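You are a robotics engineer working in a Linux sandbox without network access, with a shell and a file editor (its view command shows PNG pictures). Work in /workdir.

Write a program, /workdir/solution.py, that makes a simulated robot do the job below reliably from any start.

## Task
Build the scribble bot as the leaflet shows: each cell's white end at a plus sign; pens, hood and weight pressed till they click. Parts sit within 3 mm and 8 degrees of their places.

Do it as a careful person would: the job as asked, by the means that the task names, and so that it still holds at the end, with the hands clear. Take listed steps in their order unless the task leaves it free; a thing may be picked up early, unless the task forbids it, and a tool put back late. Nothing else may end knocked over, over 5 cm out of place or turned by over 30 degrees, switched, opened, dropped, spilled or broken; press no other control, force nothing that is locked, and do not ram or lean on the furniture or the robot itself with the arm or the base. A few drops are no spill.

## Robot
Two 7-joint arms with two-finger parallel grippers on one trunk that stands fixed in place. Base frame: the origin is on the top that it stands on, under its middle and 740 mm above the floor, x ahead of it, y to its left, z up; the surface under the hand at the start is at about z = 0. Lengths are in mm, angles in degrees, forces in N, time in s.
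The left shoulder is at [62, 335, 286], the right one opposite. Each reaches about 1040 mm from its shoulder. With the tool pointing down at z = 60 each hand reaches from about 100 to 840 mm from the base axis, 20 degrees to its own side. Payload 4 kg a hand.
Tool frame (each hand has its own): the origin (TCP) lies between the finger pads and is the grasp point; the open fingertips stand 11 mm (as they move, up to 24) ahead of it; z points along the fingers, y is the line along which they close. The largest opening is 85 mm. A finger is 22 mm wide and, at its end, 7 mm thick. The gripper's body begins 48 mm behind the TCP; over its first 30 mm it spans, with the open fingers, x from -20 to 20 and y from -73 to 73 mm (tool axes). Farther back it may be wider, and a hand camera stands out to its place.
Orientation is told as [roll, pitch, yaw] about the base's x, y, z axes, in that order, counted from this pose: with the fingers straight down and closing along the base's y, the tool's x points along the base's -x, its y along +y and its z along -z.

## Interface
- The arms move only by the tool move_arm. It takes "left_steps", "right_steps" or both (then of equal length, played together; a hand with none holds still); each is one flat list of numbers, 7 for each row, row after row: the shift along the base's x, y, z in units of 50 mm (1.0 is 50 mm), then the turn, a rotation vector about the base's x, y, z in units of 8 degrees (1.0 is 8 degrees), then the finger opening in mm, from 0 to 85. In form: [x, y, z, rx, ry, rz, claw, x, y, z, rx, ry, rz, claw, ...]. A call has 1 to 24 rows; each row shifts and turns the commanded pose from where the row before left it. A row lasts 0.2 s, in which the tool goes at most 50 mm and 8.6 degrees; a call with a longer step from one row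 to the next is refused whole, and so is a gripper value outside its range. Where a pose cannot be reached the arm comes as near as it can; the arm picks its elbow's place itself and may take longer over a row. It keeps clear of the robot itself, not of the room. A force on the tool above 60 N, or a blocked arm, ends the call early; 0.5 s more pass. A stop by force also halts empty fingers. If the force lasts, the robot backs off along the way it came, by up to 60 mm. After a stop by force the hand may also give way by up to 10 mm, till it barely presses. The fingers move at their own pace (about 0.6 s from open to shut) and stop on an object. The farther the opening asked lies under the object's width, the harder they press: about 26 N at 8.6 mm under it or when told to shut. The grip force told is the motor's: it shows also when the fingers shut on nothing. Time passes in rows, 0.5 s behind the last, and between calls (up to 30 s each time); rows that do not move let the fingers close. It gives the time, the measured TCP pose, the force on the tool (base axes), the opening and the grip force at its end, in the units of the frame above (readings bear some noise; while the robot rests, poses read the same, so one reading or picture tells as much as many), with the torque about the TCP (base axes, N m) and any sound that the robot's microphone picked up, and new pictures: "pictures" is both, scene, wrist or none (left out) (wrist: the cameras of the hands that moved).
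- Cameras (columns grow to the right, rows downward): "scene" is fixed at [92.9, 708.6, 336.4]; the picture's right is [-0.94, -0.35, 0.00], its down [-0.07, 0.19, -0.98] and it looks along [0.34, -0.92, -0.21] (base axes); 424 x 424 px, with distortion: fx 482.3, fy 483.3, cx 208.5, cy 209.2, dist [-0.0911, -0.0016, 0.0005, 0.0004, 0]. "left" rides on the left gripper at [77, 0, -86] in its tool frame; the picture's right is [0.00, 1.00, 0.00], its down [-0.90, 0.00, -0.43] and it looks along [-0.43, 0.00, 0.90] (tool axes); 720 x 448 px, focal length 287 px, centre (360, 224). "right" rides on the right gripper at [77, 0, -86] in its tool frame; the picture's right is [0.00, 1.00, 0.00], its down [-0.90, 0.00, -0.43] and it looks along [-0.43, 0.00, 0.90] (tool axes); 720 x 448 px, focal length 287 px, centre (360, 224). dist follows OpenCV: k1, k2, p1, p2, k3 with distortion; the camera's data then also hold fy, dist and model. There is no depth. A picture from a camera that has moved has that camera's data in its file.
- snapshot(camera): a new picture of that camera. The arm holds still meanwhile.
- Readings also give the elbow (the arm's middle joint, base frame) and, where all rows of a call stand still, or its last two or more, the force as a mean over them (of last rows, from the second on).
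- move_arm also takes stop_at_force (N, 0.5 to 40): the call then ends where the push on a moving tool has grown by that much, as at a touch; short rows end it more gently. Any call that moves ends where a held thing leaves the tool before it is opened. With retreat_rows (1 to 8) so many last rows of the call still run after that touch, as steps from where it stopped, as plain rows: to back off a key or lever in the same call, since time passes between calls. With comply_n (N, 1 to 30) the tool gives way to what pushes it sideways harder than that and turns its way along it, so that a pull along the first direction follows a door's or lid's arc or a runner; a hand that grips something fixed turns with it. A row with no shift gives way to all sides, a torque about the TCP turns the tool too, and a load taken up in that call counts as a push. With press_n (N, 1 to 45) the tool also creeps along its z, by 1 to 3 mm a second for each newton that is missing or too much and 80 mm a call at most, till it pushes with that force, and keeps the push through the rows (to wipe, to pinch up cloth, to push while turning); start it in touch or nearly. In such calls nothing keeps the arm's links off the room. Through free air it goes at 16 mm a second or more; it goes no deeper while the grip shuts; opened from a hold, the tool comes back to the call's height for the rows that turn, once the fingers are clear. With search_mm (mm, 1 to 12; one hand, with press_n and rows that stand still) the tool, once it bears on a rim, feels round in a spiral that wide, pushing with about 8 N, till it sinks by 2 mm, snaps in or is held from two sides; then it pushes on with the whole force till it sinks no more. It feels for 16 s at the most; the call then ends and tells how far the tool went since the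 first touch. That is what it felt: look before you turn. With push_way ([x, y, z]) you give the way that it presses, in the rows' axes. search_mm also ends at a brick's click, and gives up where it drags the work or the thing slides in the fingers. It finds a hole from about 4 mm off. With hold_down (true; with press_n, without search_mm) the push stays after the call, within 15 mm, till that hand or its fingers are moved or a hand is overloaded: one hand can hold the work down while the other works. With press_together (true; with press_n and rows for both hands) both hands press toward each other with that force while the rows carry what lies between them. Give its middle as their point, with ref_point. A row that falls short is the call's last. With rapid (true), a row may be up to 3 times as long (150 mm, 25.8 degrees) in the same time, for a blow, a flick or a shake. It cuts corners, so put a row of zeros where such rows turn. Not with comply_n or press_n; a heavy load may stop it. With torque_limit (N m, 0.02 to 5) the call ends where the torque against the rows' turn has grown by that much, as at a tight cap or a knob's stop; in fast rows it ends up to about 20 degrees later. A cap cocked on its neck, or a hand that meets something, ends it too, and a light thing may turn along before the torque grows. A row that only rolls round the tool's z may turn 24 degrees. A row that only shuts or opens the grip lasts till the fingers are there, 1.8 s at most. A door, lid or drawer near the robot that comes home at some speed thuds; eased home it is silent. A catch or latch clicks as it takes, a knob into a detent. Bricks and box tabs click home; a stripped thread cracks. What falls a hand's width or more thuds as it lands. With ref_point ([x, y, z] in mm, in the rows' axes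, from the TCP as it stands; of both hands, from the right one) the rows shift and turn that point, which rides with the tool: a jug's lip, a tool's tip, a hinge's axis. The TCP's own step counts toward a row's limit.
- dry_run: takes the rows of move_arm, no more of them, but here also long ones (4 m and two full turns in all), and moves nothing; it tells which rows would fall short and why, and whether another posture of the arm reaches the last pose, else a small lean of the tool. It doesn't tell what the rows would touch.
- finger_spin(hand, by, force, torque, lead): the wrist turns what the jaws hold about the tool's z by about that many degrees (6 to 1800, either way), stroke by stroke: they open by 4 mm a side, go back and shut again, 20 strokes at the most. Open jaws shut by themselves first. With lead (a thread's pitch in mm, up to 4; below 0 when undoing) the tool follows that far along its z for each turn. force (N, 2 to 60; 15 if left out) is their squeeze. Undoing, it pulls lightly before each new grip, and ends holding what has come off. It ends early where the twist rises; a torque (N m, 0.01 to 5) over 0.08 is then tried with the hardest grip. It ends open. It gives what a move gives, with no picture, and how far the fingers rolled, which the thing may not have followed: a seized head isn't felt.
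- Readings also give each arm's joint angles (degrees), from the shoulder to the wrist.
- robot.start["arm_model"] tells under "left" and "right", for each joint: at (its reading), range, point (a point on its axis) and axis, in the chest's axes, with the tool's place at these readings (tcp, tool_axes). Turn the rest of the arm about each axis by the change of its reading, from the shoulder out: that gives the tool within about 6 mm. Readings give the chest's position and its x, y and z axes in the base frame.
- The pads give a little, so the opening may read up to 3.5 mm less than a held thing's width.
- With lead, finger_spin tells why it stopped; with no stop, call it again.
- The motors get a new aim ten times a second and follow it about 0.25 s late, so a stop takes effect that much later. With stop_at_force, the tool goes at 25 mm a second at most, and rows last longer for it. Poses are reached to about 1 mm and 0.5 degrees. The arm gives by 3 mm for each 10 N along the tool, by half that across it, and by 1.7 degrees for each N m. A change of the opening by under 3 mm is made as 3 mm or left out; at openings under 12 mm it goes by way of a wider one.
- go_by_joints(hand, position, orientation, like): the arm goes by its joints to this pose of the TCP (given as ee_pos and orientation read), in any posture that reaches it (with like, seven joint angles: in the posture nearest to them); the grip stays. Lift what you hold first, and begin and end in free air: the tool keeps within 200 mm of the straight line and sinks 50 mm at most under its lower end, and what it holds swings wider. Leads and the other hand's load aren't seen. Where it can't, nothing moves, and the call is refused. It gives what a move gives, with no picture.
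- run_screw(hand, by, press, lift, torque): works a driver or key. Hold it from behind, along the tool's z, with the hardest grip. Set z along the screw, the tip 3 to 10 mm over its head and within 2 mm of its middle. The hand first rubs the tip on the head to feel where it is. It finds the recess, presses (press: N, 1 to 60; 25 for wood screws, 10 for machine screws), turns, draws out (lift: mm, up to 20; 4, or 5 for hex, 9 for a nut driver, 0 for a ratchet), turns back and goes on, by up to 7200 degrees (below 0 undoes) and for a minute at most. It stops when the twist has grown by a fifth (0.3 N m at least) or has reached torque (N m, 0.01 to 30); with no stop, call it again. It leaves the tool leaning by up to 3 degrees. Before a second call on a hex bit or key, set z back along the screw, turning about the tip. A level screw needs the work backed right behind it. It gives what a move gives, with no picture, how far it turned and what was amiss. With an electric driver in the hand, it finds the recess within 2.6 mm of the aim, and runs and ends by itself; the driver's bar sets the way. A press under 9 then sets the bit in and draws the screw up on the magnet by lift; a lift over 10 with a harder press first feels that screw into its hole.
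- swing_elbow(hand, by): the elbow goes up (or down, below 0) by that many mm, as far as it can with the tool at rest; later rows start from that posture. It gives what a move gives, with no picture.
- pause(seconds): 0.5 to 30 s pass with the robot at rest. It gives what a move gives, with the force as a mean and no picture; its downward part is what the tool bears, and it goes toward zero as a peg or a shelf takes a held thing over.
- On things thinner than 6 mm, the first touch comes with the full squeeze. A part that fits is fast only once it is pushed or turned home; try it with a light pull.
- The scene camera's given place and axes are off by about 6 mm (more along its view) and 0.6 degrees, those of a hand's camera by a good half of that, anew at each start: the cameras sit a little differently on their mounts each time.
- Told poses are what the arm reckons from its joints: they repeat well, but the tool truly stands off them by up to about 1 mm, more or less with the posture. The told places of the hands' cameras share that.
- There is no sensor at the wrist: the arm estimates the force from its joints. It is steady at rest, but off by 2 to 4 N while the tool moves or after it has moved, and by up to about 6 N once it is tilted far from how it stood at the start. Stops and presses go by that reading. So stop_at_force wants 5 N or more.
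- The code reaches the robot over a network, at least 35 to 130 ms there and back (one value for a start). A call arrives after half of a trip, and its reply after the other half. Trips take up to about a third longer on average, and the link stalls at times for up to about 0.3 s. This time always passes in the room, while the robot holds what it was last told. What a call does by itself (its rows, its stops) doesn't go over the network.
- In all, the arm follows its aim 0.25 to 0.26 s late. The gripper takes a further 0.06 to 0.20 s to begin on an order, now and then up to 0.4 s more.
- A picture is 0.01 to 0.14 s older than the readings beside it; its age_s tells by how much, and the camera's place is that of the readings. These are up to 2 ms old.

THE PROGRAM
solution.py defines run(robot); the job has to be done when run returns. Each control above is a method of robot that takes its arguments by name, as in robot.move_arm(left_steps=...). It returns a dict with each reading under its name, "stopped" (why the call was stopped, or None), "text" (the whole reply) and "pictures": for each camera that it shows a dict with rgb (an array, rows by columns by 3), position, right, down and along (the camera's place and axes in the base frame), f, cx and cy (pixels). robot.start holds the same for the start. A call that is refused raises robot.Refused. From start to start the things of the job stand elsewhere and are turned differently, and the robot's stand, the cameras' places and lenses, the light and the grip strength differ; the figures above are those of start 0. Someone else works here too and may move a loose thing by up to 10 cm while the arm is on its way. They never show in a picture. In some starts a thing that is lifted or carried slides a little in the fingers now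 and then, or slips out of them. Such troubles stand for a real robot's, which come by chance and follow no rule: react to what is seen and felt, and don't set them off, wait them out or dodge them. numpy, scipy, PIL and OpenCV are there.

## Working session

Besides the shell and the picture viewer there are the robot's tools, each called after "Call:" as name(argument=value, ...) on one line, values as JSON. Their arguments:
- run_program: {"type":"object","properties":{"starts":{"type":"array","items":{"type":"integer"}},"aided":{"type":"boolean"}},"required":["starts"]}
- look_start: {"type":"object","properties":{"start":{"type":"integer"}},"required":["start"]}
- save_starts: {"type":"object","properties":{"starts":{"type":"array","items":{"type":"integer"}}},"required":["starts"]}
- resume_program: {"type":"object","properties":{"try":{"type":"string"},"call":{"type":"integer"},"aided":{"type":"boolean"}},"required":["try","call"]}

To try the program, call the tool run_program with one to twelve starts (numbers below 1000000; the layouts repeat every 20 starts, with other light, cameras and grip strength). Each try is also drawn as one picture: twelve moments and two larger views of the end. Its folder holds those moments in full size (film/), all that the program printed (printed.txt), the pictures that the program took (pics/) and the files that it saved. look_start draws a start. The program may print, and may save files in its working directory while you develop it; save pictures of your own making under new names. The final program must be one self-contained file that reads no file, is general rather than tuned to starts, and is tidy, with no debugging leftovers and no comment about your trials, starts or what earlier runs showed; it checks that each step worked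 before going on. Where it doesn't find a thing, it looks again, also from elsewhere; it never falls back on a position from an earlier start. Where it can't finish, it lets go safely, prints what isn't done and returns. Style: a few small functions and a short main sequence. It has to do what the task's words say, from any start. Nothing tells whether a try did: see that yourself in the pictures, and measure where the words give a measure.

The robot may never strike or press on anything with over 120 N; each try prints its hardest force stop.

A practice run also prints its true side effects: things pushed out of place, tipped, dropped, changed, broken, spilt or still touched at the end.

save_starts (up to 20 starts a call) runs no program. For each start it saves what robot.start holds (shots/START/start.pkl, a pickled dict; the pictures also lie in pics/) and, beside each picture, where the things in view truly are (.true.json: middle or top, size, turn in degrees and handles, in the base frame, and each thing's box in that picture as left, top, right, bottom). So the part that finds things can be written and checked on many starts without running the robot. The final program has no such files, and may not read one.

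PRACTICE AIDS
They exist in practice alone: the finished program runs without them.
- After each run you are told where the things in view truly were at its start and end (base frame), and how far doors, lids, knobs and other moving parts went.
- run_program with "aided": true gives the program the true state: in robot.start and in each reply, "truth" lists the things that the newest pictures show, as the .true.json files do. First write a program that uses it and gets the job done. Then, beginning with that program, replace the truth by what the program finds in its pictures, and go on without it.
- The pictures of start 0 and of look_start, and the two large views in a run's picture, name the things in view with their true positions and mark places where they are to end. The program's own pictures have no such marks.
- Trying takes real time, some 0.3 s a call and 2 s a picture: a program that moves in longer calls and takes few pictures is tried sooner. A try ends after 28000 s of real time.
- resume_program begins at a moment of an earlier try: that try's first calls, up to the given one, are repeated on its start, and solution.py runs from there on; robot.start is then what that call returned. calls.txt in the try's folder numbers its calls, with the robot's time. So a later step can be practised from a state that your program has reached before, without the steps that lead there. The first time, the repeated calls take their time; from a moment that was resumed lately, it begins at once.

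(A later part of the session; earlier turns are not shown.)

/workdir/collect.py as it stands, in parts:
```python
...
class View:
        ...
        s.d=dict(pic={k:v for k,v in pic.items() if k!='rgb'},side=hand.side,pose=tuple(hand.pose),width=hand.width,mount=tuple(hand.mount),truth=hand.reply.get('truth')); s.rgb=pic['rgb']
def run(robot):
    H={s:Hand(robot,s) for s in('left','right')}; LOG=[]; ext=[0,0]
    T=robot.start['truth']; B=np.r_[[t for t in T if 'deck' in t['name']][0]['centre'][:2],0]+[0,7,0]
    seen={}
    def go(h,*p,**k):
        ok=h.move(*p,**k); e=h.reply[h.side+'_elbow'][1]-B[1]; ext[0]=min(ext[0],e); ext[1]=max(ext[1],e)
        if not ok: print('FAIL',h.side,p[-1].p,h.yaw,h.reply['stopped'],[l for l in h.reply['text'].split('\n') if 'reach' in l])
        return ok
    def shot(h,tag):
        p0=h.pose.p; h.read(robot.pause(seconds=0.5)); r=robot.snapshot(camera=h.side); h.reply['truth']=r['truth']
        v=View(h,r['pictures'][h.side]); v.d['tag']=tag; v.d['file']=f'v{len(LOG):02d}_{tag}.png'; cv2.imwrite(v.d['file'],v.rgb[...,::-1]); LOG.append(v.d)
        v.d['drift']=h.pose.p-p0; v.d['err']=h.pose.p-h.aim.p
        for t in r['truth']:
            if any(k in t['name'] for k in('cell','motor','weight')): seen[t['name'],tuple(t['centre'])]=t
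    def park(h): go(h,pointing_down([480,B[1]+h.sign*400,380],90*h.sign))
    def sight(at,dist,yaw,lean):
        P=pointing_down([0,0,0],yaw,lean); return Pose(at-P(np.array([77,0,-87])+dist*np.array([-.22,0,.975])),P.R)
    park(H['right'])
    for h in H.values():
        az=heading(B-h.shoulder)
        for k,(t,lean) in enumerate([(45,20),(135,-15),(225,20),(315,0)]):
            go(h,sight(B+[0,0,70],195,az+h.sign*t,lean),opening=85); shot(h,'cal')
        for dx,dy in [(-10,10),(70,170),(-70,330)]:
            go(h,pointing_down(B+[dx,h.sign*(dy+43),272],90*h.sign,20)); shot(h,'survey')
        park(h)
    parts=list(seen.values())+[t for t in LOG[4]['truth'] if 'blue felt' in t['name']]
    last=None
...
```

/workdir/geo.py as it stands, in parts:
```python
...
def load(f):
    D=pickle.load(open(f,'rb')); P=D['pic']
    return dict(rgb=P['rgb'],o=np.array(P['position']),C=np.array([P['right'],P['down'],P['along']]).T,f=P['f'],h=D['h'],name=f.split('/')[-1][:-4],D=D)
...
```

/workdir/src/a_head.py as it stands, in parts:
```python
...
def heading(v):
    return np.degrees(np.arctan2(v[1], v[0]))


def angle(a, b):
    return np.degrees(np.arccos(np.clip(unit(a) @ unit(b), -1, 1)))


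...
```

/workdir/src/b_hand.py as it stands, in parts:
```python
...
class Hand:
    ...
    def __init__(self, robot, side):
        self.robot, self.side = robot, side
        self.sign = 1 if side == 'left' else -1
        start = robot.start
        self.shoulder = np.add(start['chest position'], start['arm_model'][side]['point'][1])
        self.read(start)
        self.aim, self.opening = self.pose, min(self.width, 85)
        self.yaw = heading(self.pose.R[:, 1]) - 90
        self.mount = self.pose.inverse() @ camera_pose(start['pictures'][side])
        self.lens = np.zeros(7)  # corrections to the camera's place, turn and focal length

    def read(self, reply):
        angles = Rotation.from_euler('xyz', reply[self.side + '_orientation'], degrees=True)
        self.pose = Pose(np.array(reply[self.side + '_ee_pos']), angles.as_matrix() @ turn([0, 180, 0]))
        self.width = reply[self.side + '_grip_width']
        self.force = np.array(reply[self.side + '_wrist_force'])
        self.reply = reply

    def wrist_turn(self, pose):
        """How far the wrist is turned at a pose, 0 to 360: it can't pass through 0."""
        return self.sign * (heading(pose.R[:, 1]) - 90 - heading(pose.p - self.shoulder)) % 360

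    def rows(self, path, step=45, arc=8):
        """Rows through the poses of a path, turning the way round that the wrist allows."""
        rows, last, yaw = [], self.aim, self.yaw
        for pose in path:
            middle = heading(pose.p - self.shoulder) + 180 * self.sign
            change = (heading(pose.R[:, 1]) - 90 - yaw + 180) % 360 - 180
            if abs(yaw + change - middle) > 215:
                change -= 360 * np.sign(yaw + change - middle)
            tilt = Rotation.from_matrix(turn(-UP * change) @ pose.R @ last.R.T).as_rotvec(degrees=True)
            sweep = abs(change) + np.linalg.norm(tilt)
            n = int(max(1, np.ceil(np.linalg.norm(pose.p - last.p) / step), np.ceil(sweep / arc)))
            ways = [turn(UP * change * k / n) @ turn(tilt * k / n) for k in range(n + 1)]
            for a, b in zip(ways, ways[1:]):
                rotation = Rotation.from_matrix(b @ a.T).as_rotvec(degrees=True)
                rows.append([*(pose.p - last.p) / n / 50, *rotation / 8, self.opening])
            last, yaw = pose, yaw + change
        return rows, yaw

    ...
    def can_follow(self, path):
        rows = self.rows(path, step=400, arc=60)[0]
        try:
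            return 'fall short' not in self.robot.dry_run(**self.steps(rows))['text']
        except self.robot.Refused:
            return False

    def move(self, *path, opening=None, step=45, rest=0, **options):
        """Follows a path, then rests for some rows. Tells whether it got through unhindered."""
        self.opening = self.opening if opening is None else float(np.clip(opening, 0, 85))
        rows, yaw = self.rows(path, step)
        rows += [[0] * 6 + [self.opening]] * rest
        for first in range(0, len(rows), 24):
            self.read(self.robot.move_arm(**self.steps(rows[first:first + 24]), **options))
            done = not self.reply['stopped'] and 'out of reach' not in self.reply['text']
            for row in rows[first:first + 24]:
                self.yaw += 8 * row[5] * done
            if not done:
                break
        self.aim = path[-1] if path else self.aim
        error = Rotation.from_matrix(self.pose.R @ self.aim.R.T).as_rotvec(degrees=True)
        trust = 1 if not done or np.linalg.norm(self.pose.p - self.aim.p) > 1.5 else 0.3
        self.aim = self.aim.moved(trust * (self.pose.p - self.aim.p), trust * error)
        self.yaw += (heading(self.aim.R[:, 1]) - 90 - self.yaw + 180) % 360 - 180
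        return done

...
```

Call:
run_program(starts=[7,11], aided=true)

```text
start 7: the program ran to its end; ended at 91 s after 97 calls; force stops 0; side effects: none; picture: runs/007_start7/film.png
truly, at the start (base frame, mm): round cell middle [240.0, 317.0, 19.0], turned 131.0 degrees; round cell middle [212.0, 240.0, 19.0], turned -162.0 degrees; shaker motor middle [464.0, -144.0, 41.0], turned 37.0 degrees; red felt pen middle [385.0, 315.0, 57.0], turned -90.0 degrees; blue felt pen middle [385.0, 260.0, 57.0], turned -90.0 degrees; green felt pen middle [385.0, 205.0, 57.0], turned -90.0 degrees; motor hood middle [145.0, -145.0, 20.0], turned -90.0 degrees; wobble weight middle [270.0, -239.0, 18.0], turned -117.0 degrees; bot deck middle [330.0, 43.0, 71.0], turned -90.0 degrees; blue project board middle [330.0, 50.0, 31.0], turned -90.0 degrees; green club t-shirt middle [619.0, 460.0, 35.0], its own corners (two of the hem, then the upper outer ends) [[538.0, 465.0, 2.0], [614.0, 483.0, 1.0], [635.0, 362.0, 1.0], [558.0, 533.0, 3.0]], the middle of its top edge [711.0, 408.0, 2.0], 17% lying open; bot leaflet middle [607.0, 30.0, 133.0], turned -90.0 degrees
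truly, at the end (base frame, mm): round cell middle [240.0, 317.0, 19.0], turned 131.0 degrees; round cell middle [212.0, 240.0, 19.0], turned -162.0 degrees; shaker motor middle [464.0, -144.0, 41.0], turned 37.0 degrees; red felt pen middle [385.0, 315.0, 57.0], turned -90.0 degrees; blue felt pen middle [385.0, 260.0, 57.0], turned -90.0 degrees; green felt pen middle [385.0, 205.0, 57.0], turned -90.0 degrees; motor hood middle [145.0, -145.0, 20.0], turned -90.0 degrees; wobble weight middle [270.0, -239.0, 18.0], turned -117.0 degrees; green club t-shirt middle [619.0, 460.0, 35.0], its own corners (two of the hem, then the upper outer ends) [[538.0, 465.0, 2.0], [614.0, 483.0, 1.0], [635.0, 362.0, 1.0], [558.0, 533.0, 3.0]], the middle of its top edge [711.0, 408.0, 2.0], 17% lying open; blue club t-shirt middle [620.0, -362.0, 37.0], its own corners (two of the hem, then the upper outer ends) [[632.0, -430.0, 2.0], [602.0, -385.0, 2.0], [610.0, -252.0, 1.0], [683.0, -376.0, 5.0]], the middle of its top edge [627.0, -325.0, 56.0], 17% lying open
 None ['left hand out of reach, approached as far as the arm can: row 1 (row 1: joint 6, 7 at its end (1 is at the shoulder); short by 11.0 mm and 6.0 degrees)']
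FAIL left [400. 263. 272.] 28.871946043747396 None ['left hand out of reach, approached as far as the arm can: row 1 (row 1: joint 6, 7 at its end (1 is at the shoulder); short by 10.0 mm and 4.0 degrees)']
FAIL left [480. 450. 380.] 89.95841750024694 None ['left hand out of reach, approached as far as the arm can: row 3 (row 3: joint 6, 7 at its end (1 is at the shoulder); short by 21.0 mm and 2.0 degrees)']
dry no round cell [212. 240.  19.] right 163.21364789185424
dry no round cell [212. 240.  19.] right 197.80580746345768
dry no round cell [212. 240.  19.] right 129.4732095517163
dry no round cell [212. 240.  19.] right 68.25362636585821
dry no round cell [212. 240.  19.] right 263.13284975608656
dry no round cell [212. 240.  19.] right 13.624962661740739
dry no round cell [212. 240.  19.] right 231.49775003665417
dry no round cell [212. 240.  19.] right 97.77099084383637
NO LOOK {'name': 'round cell', 'centre': [212.0, 240.0, 19.0], 'size': [50.0, 14.0, 14.0], 'yaw': -162.0, 'tilt': 0, 'foot_top_z': [12.0, 26.0]}
dry no blue felt pen [385. 260.  57.] left 157.74541260604045
dry no blue felt pen [385. 260.  57.] left 121.0390000182617
dry no blue felt pen [385. 260.  57.] left 197.07612771531376
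dry no blue felt pen [385. 260.  57.] left 89.00427044442254
dry no blue felt pen [385. 260.  57.] left 295.6039952934224
dry no blue felt pen [385. 260.  57.] left 234.33821807979317
FAIL left [480. 450. 380.] 68.99982546698618 None ['left hand out of reach, approached as far as the arm can: row 10 (row 10: joint 6, 7 at its end (1 is at the shoulder); short by 21.0 mm and 6.0 degrees)']
dry no round cell [240. 317.  19.] right 162.77619801251967
dry no round cell [240. 317.  19.] right 98.04998236373899
dry no round cell [240. 317.  19.] right 229.99305992367277
dry no round cell [240. 317.  19.] right 129.54488210760104
dry no round cell [240. 317.  19.] right 68.45982489462646
dry no round cell [240. 317.  19.] right 291.1310296749971
dry no round cell [240. 317.  19.] right 196.74232607716522
dry no round cell [240. 317.  19.] right 261.5156778650296
NO LOOK {'name': 'round cell', 'centre': [240.0, 317.0, 19.0], 'size': [50.0, 14.0, 14.0], 'yaw': 131.0, 'tilt': 0, 'foot_top_z': [12.0, 26.0]}
elbows [np.float64(-452.9), np.float64(174.0)] drift [0.5 0.5 0.4] err [0.28289763 0.24402275 0.23546558]

start 11: the program ran to its end; ended at 121 s after 90 calls; force stops 0; side effects: none; picture: runs/007_start11/film.png
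truly, at the start (base frame, mm): round cell middle [229.0, 169.0, 19.0], turned 39.0 degrees; round cell middle [202.0, 68.0, 19.0], turned 58.0 degrees; shaker motor middle [511.0, -176.0, 14.0], turned 101.0 degrees; red felt pen middle [385.0, 265.0, 57.0], turned -90.0 degrees; blue felt pen middle [385.0, 210.0, 57.0], turned -90.0 degrees; green felt pen middle [385.0, 155.0, 57.0], turned -90.0 degrees; motor hood middle [213.0, -31.0, 29.0], turned 134.0 degrees; wobble weight middle [457.0, -253.0, 18.0], turned -32.0 degrees; bot deck middle [330.0, -7.0, 71.0], turned -90.0 degrees; bot leaflet middle [607.0, 61.0, 133.0], turned -87.0 degrees; blue project board middle [330.0, 0.0, 31.0], turned -90.0 degrees; green club t-shirt middle [619.0, 410.0, 35.0], its own corners (two of the hem, then the upper outer ends) [[538.0, 415.0, 2.0], [614.0, 433.0, 1.0], [635.0, 312.0, 1.0], [558.0, 483.0, 3.0]], the middle of its top edge [710.0, 358.0, 2.0], 17% lying open; blue club t-shirt middle [620.0, -412.0, 37.0], its own corners (two of the hem, then the upper outer ends) [[632.0, -479.0, 2.0], [602.0, -435.0, 2.0], [611.0, -302.0, 1.0], [684.0, -426.0, 5.0]], the middle of its top edge [627.0, -375.0, 56.0], 17% lying open
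truly, at the end (base frame, mm): round cell middle [229.0, 169.0, 19.0], turned 39.0 degrees; round cell middle [202.0, 68.0, 19.0], turned 58.0 degrees; shaker motor middle [511.0, -176.0, 14.0], turned 101.0 degrees; red felt pen middle [385.0, 265.0, 57.0], turned -90.0 degrees; blue felt pen middle [385.0, 210.0, 57.0], turned -90.0 degrees; green felt pen middle [385.0, 155.0, 57.0], turned -90.0 degrees; motor hood middle [213.0, -31.0, 29.0], turned 134.0 degrees; wobble weight middle [457.0, -253.0, 18.0], turned -32.0 degrees; bot deck middle [330.0, -7.0, 71.0], turned -90.0 degrees; blue project board middle [330.0, 0.0, 31.0], turned -90.0 degrees; bot leaflet middle [607.0, 61.0, 133.0], turned -87.0 degrees; green club t-shirt middle [619.0, 410.0, 35.0], its own corners (two of the hem, then the upper outer ends) [[538.0, 415.0, 2.0], [614.0, 433.0, 1.0], [635.0, 312.0, 1.0], [558.0, 483.0, 3.0]], the middle of its top edge [710.0, 358.0, 2.0], 17% lying open; blue club t-shirt middle [620.0, -412.0, 37.0], its own corners (two of the hem, then the upper outer ends) [[632.0, -479.0, 2.0], [602.0, -435.0, 2.0], [611.0, -302.0, 1.0], [684.0, -426.0, 5.0]], the middle of its top edge [627.0, -375.0, 56.0], 17% lying open
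elbows [np.float64(-365.2), np.float64(347.1)] drift [0.9 0.3 0.3] err [0.43861361 0.43832858 0.29580145]
```

```bash
cd /workdir; cut -c1-260 runs/007_start7/printed.txt | head -8; echo; cut -c1-260 runs/007_start11/printed.txt | head; python3 - <<'E'
import pickle,numpy as np
np.set_printoptions(suppress=True,precision=1,linewidth=200)
for s in (3,7,15,0):
    d=pickle.load(open(f'shots/{s}/start.pkl','rb'))
    for h in('left','right'): print(s,h,d[h+'_joint angles'],d[h+'_elbow'],d['arm_model'][h]['point'][:2],d['arm_model'][h]['axis'][0])
E
```

```text
FAIL left [330.19471054  56.24432165 178.43683027] 24.799999999999994 None ['left hand out of reach, approached as far as the arm can: row 6 (row 6: joint 6, 7 at its end (1 is at the shoulder); short by 4.0 mm and 5.0 degrees)']
FAIL left [262.71835598  52.0979773  155.24291463] 25.367396815691347 None ['left hand out of reach, approached as far as the arm can: row 1 (row 1: joint 6, 7 at its end (1 is at the shoulder); short by 5.0 mm and 7.0 degrees)']
FAIL left [328.93720982  15.91656594 173.125     ] 25.267396815691352 None ['left hand out of reach, approached as far as the arm can: row 1 (row 1: joint 6, 7 at its end (1 is at the shoulder); short by 3.0 mm and 7.0 degrees)']
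FAIL left [320. 103. 272.] 26.284246767666314 None ['left hand out of reach, approached as far as the arm can: row 1 (row 1: joint 6, 7 at its end (1 is at the shoulder); short by 11.0 mm and 6.0 degrees)']
FAIL left [400. 263. 272.] 28.871946043747396 None ['left hand out of reach, approached as far as the arm can: row 1 (row 1: joint 6, 7 at its end (1 is at the shoulder); short by 10.0 mm and 4.0 degrees)']
FAIL left [480. 450. 380.] 89.95841750024694 None ['left hand out of reach, approached as far as the arm can: row 3 (row 3: joint 6, 7 at its end (1 is at the shoulder); short by 21.0 mm and 2.0 degrees)']
dry no round cell [212. 240.  19.] right 163.21364789185424
dry no round cell [212. 240.  19.] right 197.80580746345768

elbows [np.float64(-365.2), np.float64(347.1)] drift [0.9 0.3 0.3] err [0.43861361 0.43832858 0.29580145]
3 left [0.3, 23.8, 38.9, 76.7, -14.7, 84.5, -142.5] [234.0, 336.1, 669.1] [[60.0, 330.0, -128.3], [60.0, 335.4, 0.0]] [0.0, 0.0, -1.0]
3 right [50.2, 22.1, 3.6, 67.2, -1.4, 90.7, 133.1] [165.9, -212.2, 676.0] [[60.0, -330.0, -128.3], [64.1, -333.4, 0.0]] [0.0, 0.0, 1.0]
7 left [32.4, 23.2, 64.0, 85.3, -20.9, 84.4, -148.3] [209.0, 246.0, 670.0] [[60.0, 330.0, -128.3], [62.9, 334.5, 0.0]] [0.0, 0.0, -1.0]
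7 right [32.7, 15.5, -11.0, 88.4, 3.0, 76.5, 136.1] [156.2, -275.2, 691.9] [[60.0, -330.0, -128.3], [62.9, -334.5, 0.0]] [0.0, 0.0, 1.0]
15 left [35.4, 28.8, -6.4, 52.5, 3.1, 98.8, 139.4] [227.9, 217.1, 655.1] [[60.0, 330.0, -128.3], [63.1, 334.4, 0.0]] [0.0, 0.0, -1.0]
15 right [30.5, 25.6, 72.5, 79.7, -24.3, 91.9, -140.5] [226.0, -243.0, 662.9] [[60.0, -330.0, -128.3], [62.7, -334.6, 0.0]] [0.0, 0.0, 1.0]
0 left [21.2, 10.1, -19.7, 81.6, 3.4, 88.9, 139.3] [128.8, 309.1, 700.1] [[60.0, 330.0, -128.3], [61.9, 335.0, 0.0]] [0.0, 0.0, -1.0]
0 right [-43.3, 32.8, -82.2, 86.4, 32.4, 88.8, 141.9] [215.0, -491.0, 643.0] [[60.0, -330.0, -128.3], [56.3, -333.9, 0.0]] [0.0, 0.0, 1.0]
```

View /workdir/runs/007_start7/film.png

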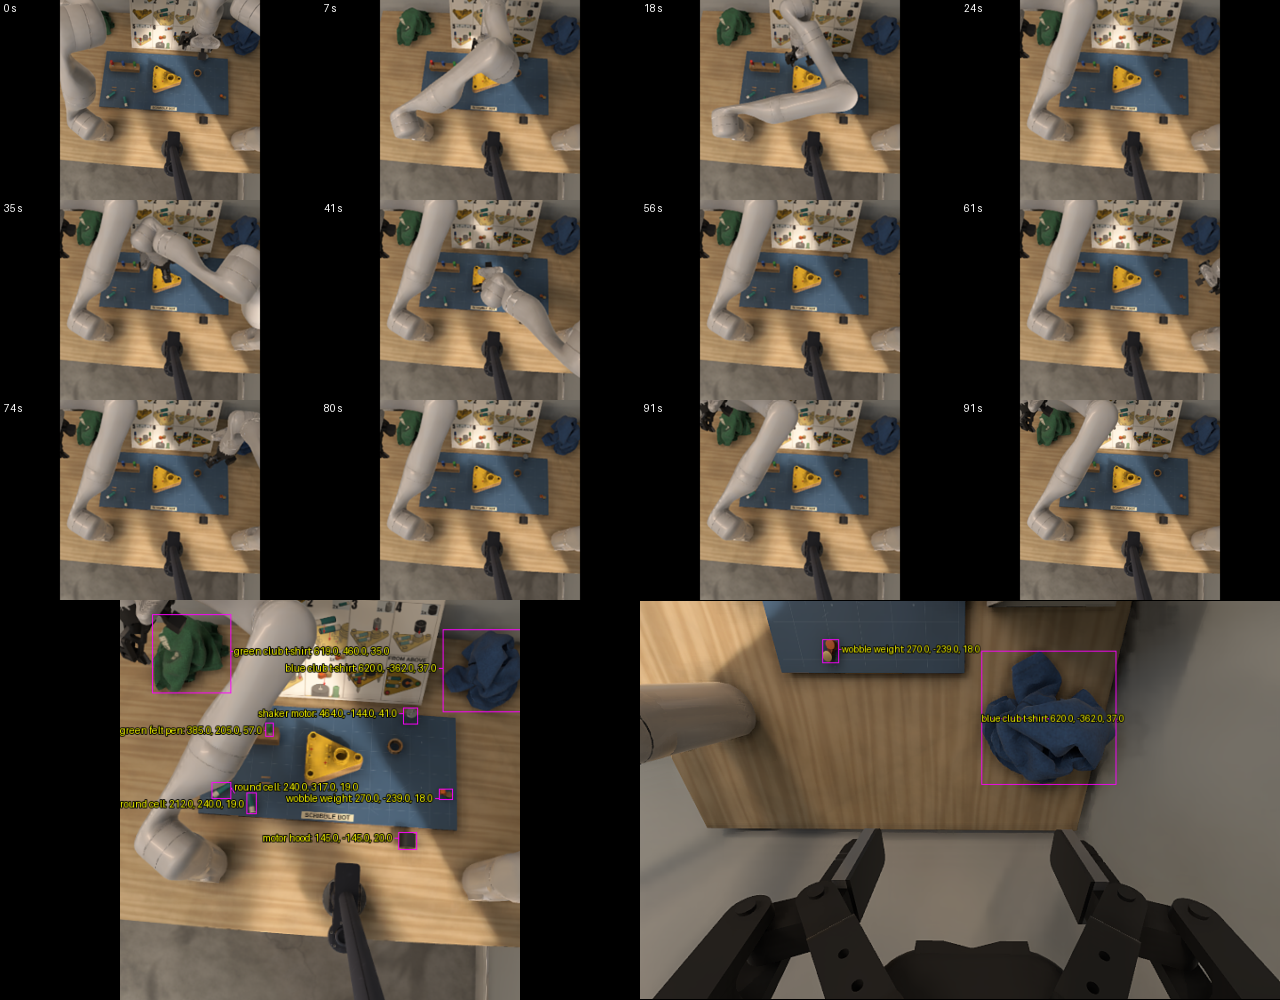

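```bash
cd /workdir
python3 - <<'E'
s=open('src/b_hand.py').read()
s=s.replace("        self.yaw = heading(self.pose.R[:, 1]) - 90\n","")
s=s.replace("""        rows, last, yaw = [], self.aim, self.yaw
        for pose in path:
            middle = heading(pose.p - self.shoulder) + 180 * self.sign
            change = (heading(pose.R[:, 1]) - 90 - yaw + 180) % 360 - 180
            if abs(yaw + change - middle) > 215:
                change -= 360 * np.sign(yaw + change - middle)
""","""        rows, last = [], self.aim
        wrist = 180 - self.reply[self.side + '_joint angles'][6]
        wrist += wrapped(self.wrist_turn(last) - wrist)
        for pose in path:
            change = wrapped(heading(pose.R[:, 1]) - heading(last.R[:, 1]))
            wrist += self.sign * (change - heading(pose.p - self.shoulder) + heading(last.p - self.shoulder))
            if abs(wrist - 180) > 180 and abs(change) + np.linalg.norm(pose.p[:2] - last.p[:2]) > 20:
                unwind = -360 * np.sign(wrist - 180)
                wrist, change = wrist + unwind, change + self.sign * unwind
""")
s=s.replace("            last, yaw = pose, yaw + change\n        return rows, yaw","            last = pose\n        return rows")
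s=s.replace("arc=60)[0]","arc=60)").replace("        rows, yaw = self.rows(path, step)\n        rows += [[0] * 6 + [self.opening]] * rest","        rows = self.rows(path, step) + [[0] * 6 + [self.opening]] * rest")
s=s.replace("            for row in rows[first:first + 24]:\n                self.yaw += 8 * row[5] * done\n","").replace("        self.yaw += (heading(self.aim.R[:, 1]) - 90 - self.yaw + 180) % 360 - 180\n","")
open('src/b_hand.py','w').write(s)
s=open('src/a_head.py').read()
s=s.replace("def angle(a, b):","def wrapped(degrees):\n    return (degrees + 180) % 360 - 180\n\n\ndef angle(a, b):")
open('src/a_head.py','w').write(s)
s=open('collect.py').read()
s=s.replace("h.yaw,","").replace("[480,B[1]+h.sign*400,380],90*h.sign))","[400,B[1]+h.sign*450,380],130*h.sign))")
s=s.replace("    park(H['right'])\n","    park(H['right']); park(H['left'])\n")
s=s.replace("def run(robot):","out=open('out.txt','w')\ndef print(*a): out.write(' '.join(map(str,a))+'\\n'); out.flush()\ndef run(robot):\n    global out; out=open('out.txt','w')")
s=s.replace("        if not ok:","        print(h.side,h.reply['t'],h.pose.p,h.reply[h.side+'_joint angles'],h.reply[h.side+'_elbow'])\n        if not ok:")
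open('collect.py','w').write(s)
E
cat src/a_head.py src/b_hand.py collect.py > solution.py; python3 -c "import solution"
```

```text
(no output)
```

Call:
run_program(starts=[7,15,5], aided=true)

```text
start 7: the program ran to its end; ended at 126 s after 92 calls; force stops 0; side effects: none; picture: runs/008_start7/film.png
truly, at the start (base frame, mm): round cell middle [240.0, 317.0, 19.0], turned 131.0 degrees; round cell middle [212.0, 240.0, 19.0], turned -162.0 degrees; shaker motor middle [464.0, -144.0, 41.0], turned 37.0 degrees; red felt pen middle [385.0, 315.0, 57.0], turned -90.0 degrees; blue felt pen middle [385.0, 260.0, 57.0], turned -90.0 degrees; green felt pen middle [385.0, 205.0, 57.0], turned -90.0 degrees; motor hood middle [145.0, -145.0, 20.0], turned -90.0 degrees; wobble weight middle [270.0, -239.0, 18.0], turned -117.0 degrees; bot deck middle [330.0, 43.0, 71.0], turned -90.0 degrees; blue project board middle [330.0, 50.0, 31.0], turned -90.0 degrees; green club t-shirt middle [619.0, 460.0, 35.0], its own corners (two of the hem, then the upper outer ends) [[538.0, 465.0, 2.0], [614.0, 483.0, 1.0], [635.0, 362.0, 1.0], [558.0, 533.0, 3.0]], the middle of its top edge [711.0, 408.0, 2.0], 17% lying open; bot leaflet middle [607.0, 30.0, 133.0], turned -90.0 degrees
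truly, at the end (base frame, mm): round cell middle [240.0, 317.0, 19.0], turned 131.0 degrees; round cell middle [212.0, 240.0, 19.0], turned -162.0 degrees; shaker motor middle [464.0, -144.0, 41.0], turned 37.0 degrees; red felt pen middle [385.0, 315.0, 57.0], turned -90.0 degrees; blue felt pen middle [385.0, 260.0, 57.0], turned -90.0 degrees; green felt pen middle [385.0, 205.0, 57.0], turned -90.0 degrees; motor hood middle [145.0, -145.0, 20.0], turned -90.0 degrees; wobble weight middle [270.0, -239.0, 18.0], turned -117.0 degrees; bot deck middle [330.0, 43.0, 71.0], turned -90.0 degrees; blue project board middle [330.0, 50.0, 31.0], turned -90.0 degrees; green club t-shirt middle [619.0, 460.0, 35.0], its own corners (two of the hem, then the upper outer ends) [[538.0, 465.0, 2.0], [614.0, 483.0, 1.0], [635.0, 362.0, 1.0], [558.0, 533.0, 3.0]], the middle of its top edge [711.0, 408.0, 2.0], 17% lying open

start 15: the program ran to its end; ended at 126 s after 91 calls; force stops 0; side effects: none; picture: runs/008_start15/film.png
truly, at the start (base frame, mm): round cell middle [92.0, 41.0, 7.0], turned -57.0 degrees; round cell middle [199.0, 4.0, 19.0], turned 57.0 degrees; shaker motor middle [309.0, -251.0, 41.0], turned 62.0 degrees; red felt pen middle [385.0, 165.0, 57.0], turned -90.0 degrees; blue felt pen middle [385.0, 110.0, 57.0], turned -90.0 degrees; green felt pen middle [385.0, 55.0, 57.0], turned -90.0 degrees; motor hood middle [441.0, -368.0, 29.0], turned 132.0 degrees; wobble weight middle [267.0, -356.0, 18.0], turned 55.0 degrees; bot leaflet middle [594.0, -49.0, 133.0], turned -90.0 degrees; blue club t-shirt middle [620.0, -512.0, 37.0], its own corners (two of the hem, then the upper outer ends) [[633.0, -579.0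, 2.0], [602.0, -535.0, 2.0], [611.0, -402.0, 1.0], [684.0, -526.0, 5.0]], the middle of its top edge [627.0, -475.0, 56.0], 17% lying open; bot deck middle [330.0, -107.0, 71.0], turned -90.0 degrees; blue project board middle [330.0, -100.0, 31.0], turned -90.0 degrees
truly, at the end (base frame, mm): round cell middle [92.0, 41.0, 7.0], turned -57.0 degrees; round cell middle [199.0, 4.0, 19.0], turned 57.0 degrees; shaker motor middle [309.0, -251.0, 41.0], turned 62.0 degrees; red felt pen middle [385.0, 165.0, 57.0], turned -90.0 degrees; blue felt pen middle [385.0, 110.0, 57.0], turned -90.0 degrees; green felt pen middle [385.0, 55.0, 57.0], turned -90.0 degrees; motor hood middle [441.0, -368.0, 29.0], turned 132.0 degrees; wobble weight middle [267.0, -356.0, 18.0], turned 55.0 degrees; bot deck middle [330.0, -107.0, 71.0], turned -90.0 degrees; blue project board middle [330.0, -100.0, 31.0], turned -90.0 degrees; bot leaflet middle [594.0, -49.0, 133.0], turned -90.0 degrees; green club t-shirt middle [619.0, 310.0, 35.0], its own corners (two of the hem, then the upper outer ends) [[538.0, 315.0, 2.0], [614.0, 333.0, 1.0], [635.0, 212.0, 1.0], [558.0, 383.0, 3.0]], the middle of its top edge [711.0, 258.0, 2.0], 17% lying open; blue club t-shirt middle [620.0, -512.0, 37.0], its own corners (two of the hem, then the upper outer ends) [[633.0, -579.0, 2.0], [602.0, -535.0, 2.0], [611.0, -402.0, 1.0], [684.0, -526.0, 5.0]], the middle of its top edge [627.0, -475.0, 56.0], 17% lying open

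start 5: the program ran to its end; ended at 118 s after 94 calls; force stops 0; side effects: none; picture: runs/008_start5/film.png
truly, at the start (base frame, mm): round cell middle [153.0, 282.0, 19.0], turned -74.0 degrees; round cell middle [151.0, 182.0, 19.0], turned 24.0 degrees; shaker motor middle [395.0, 84.0, 41.0], turned -68.0 degrees; red felt pen middle [335.0, 315.0, 57.0], turned -90.0 degrees; blue felt pen middle [335.0, 260.0, 57.0], turned -90.0 degrees; green felt pen middle [335.0, 205.0, 57.0], turned -90.0 degrees; motor hood middle [418.0, -214.0, 29.0], turned 45.0 degrees; wobble weight middle [224.0, -43.0, 18.0], turned 31.0 degrees; bot deck middle [280.0, 43.0, 71.0], turned -90.0 degrees; bot leaflet middle [557.0, 63.0, 133.0], turned -93.0 degrees; green club t-shirt middle [569.0, 460.0, 35.0], its own corners (two of the hem, then the upper outer ends) [[488.0, 465.0, 2.0], [564.0, 483.0, 1.0], [585.0, 362.0, 1.0], [508.0, 533.0, 3.0]], the middle of its top edge [661.0, 408.0, 2.0], 17% lying open; blue project board middle [280.0, 50.0, 31.0], turned -90.0 degrees
truly, at the end (base frame, mm): round cell middle [153.0, 282.0, 19.0], turned -74.0 degrees; round cell middle [151.0, 182.0, 19.0], turned 24.0 degrees; shaker motor middle [395.0, 84.0, 41.0], turned -68.0 degrees; red felt pen middle [335.0, 315.0, 57.0], turned -90.0 degrees; blue felt pen middle [335.0, 260.0, 57.0], turned -90.0 degrees; green felt pen middle [335.0, 205.0, 57.0], turned -90.0 degrees; motor hood middle [418.0, -214.0, 29.0], turned 45.0 degrees; wobble weight middle [224.0, -43.0, 18.0], turned 31.0 degrees; blue club t-shirt middle [570.0, -362.0, 37.0], its own corners (two of the hem, then the upper outer ends) [[582.0, -430.0, 2.0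], [552.0, -385.0, 2.0], [560.0, -252.0, 1.0], [633.0, -376.0, 5.0]], the middle of its top edge [577.0, -325.0, 56.0], 17% lying open; green club t-shirt middle [569.0, 460.0, 35.0], its own corners (two of the hem, then the upper outer ends) [[488.0, 465.0, 2.0], [564.0, 483.0, 1.0], [585.0, 362.0, 1.0], [508.0, 533.0, 3.0]], the middle of its top edge [661.0, 408.0, 2.0], 17% lying open
```

```bash
cd /workdir; for r in runs/008*; do echo $r; grep -E 'FAIL|dry|NO|elbows' $r/out.txt | cut -c1-200; done; head -24 runs/008_start7/out.txt
```

```text
runs/008_start15
elbows [np.float64(-510.0), np.float64(510.8)] drift [0.5 0.5 1.4] err [0.22585784 0.29920681 0.42773525]
runs/008_start5
FAIL left [346.7811078   41.54395064 155.24291463] None ['left hand out of reach, approached as far as the arm can: row 20 (row 20: joint 1 at its end (1 is at the shoulder); short by 5.0 mm and 1.0 d
FAIL left [280.78479492  56.19786754 178.43683027] None ['left hand out of reach, approached as far as the arm can: row 11 (row 11: joint 1 at its end (1 is at the shoulder); short by 5.0 mm and 5.0 d
FAIL left [213.2188922   58.45604936 155.24291463] None ['left hand out of reach, approached as far as the arm can: row 15 (row 15: joint 1 at its end (1 is at the shoulder); short by 4.0 mm and 4.0 d
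FAIL left [275.71634723  16.17012683 173.125     ] None ['left hand out of reach, approached as far as the arm can: row 1 (row 1: joint 1 at its end (1 is at the shoulder); short by 3.0 mm and 7.0 deg
dry no round cell [151. 182.  19.] right 134.0823205435708
dry no round cell [153. 282.  19.] right 136.68398665846587
dry no round cell [153. 282.  19.] right 204.83692457972006
dry no round cell [153. 282.  19.] right 170.5307441949231
dry no round cell [153. 282.  19.] right 104.59767018429767
dry no round cell [153. 282.  19.] right 74.6237487511738
dry no round cell [153. 282.  19.] right 237.99964189351397
dry no round cell [153. 282.  19.] right 269.12574914169403
dry no round cell [153. 282.  19.] right 19.306892959383603
NO LOOK {'name': 'round cell', 'centre': [153.0, 282.0, 19.0], 'size': [50.0, 14.0, 14.0], 'yaw': -74.0, 'tilt': 0, 'foot_top_z': [12.0, 26.0]}
elbows [np.float64(-579.1), np.float64(643.0)] drift [1.1 0.6 1.1] err [0.28576841 0.3744964  0.33779895]
runs/008_start7
elbows [np.float64(-452.9), np.float64(351.0)] drift [0.5 0.7 0.5] err [0.33183596 0.38202534 0.3266663 ]
right 4.0 [ 400.3 -401.   380.4] [4.7, 4.5, 18.5, 88.5, -1.5, 87.5, 63.9] [95.1, -333.0, 705.0]
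left 10.9 [400.4 501.  380.4] [-6.3, 8.9, 24.8, 83.8, -3.5, 87.8, 81.0] [127.0, 342.9, 700.9]
left 15.3 [398.5  48.4 155.9] [27.3, 39.1, -9.2, 83.5, -5.1, 74.6, 148.6] [298.0, 214.1, 613.2]
left 20.2 [331.   56.4 178.5] [65.9, 27.2, 19.2, 99.6, 1.8, 65.5, 42.8] [145.1, 155.1, 659.1]
left 25.1 [264.1  51.6 154.7] [112.8, 18.3, 53.3, 130.0, 5.8, 28.8, -65.2] [14.0, 200.8, 683.8]
left 29.6 [329.2  17.1 172.2] [89.8, 32.4, 60.5, 106.1, -32.3, 60.8, -104.9] [69.0, 100.0, 638.1]
left 37.1 [318.3 101.8 272.8] [96.2, -2.2, 70.8, 117.9, -19.5, 55.6, 75.0] [71.1, 339.0, 706.7]
left 40.1 [399.9 263.7 270.9] [52.1, 16.0, 74.0, 109.9, -35.0, 76.9, 124.2] [142.9, 240.1, 689.0]
left 42.9 [259.5 422.5 271.4] [45.4, -13.1, 80.4, 118.8, -4.3, 74.7, 124.9] [4.8, 401.0, 696.9]
left 46.2 [400.1 499.7 379.5] [28.1, 17.0, 74.8, 84.6, -16.0, 91.0, 95.6] [178.1, 278.1, 685.9]
right 51.0 [396.2  61.3 155.3] [36.1, 49.1, -14.5, 64.2, -1.0, 84.0, 143.3] [319.9, -148.1, 562.0]
right 55.9 [330.5  43.3 177.9] [70.3, 35.7, 16.6, 84.0, 0.8, 72.0, 44.1] [149.0, -99.1, 626.0]
right 60.8 [263.6  37.2 156.2] [110.2, 26.2, 49.3, 117.9, -5.9, 32.8, -51.0] [2.1, -148.8, 661.0]
right 65.3 [323.8  83.6 173.9] [91.7, 42.2, 60.2, 90.4, -38.5, 70.4, -104.3] [60.0, -43.0, 594.0]
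right 71.9 [319.3  -2.7 272.5] [65.3, 8.1, 28.5, 108.9, -24.4, 53.9, 65.6] [92.1, -276.0, 702.1]
right 74.4 [ 399.1 -163.9  271.9] [44.9, 9.5, 40.9, 108.8, -29.0, 65.5, 98.2] [117.0, -282.9, 700.1]
right 77.3 [ 259.5 -322.2  272.4] [36.0, -16.3, 49.0, 125.7, -7.8, 69.2, 104.5] [-27.0, -402.9, 690.9]
right 80.6 [ 399.7 -400.2  379.5] [27.2, 4.4, 43.2, 89.6, -2.9, 87.1, 66.0] [95.9, -320.0, 705.0]
right 84.2 [ 338.6 -279.4  149.4] [34.3, 11.4, 28.4, 129.6, -8.3, 40.7, 150.1] [134.3, -286.9, 698.0]
right 86.7 [ 247.7 -226.6  150.1] [48.6, 2.3, 20.7, 139.5, -1.0, 38.5, 123.0] [76.9, -319.0, 705.9]
right 89.3 [ 213.9 -185.2  150.8] [54.6, 2.1, 12.0, 139.5, -0.5, 38.8, 107.9] [73.8, -320.2, 705.8]
right 91.6 [ 122.7 -132.9  149.7] [69.5, 1.9, -2.9, 139.9, 0.5, 38.3, 77.2] [69.9, -318.9, 706.0]
right 96.2 [ 424.9 -213.4  149.5] [38.6, 22.9, 28.0, 112.8, -14.2, 47.6, 57.2] [194.1, -230.9, 672.0]
right 98.7 [ 476.9 -121.7  149.8] [44.3, 32.1, 26.8, 97.0, -16.8, 55.0, 49.0] [226.0, -176.9, 641.0]
```

```bash
cd /workdir && ls
```

```text
cal0.pkl
collect.py
dev0.py
geo.py
mo.py
mont.py
out.txt
pics
pr.sh
runs
shots
solution.py
src
start0
t1.py
t2.py
t3.py
t4.py
tab.py
v
```

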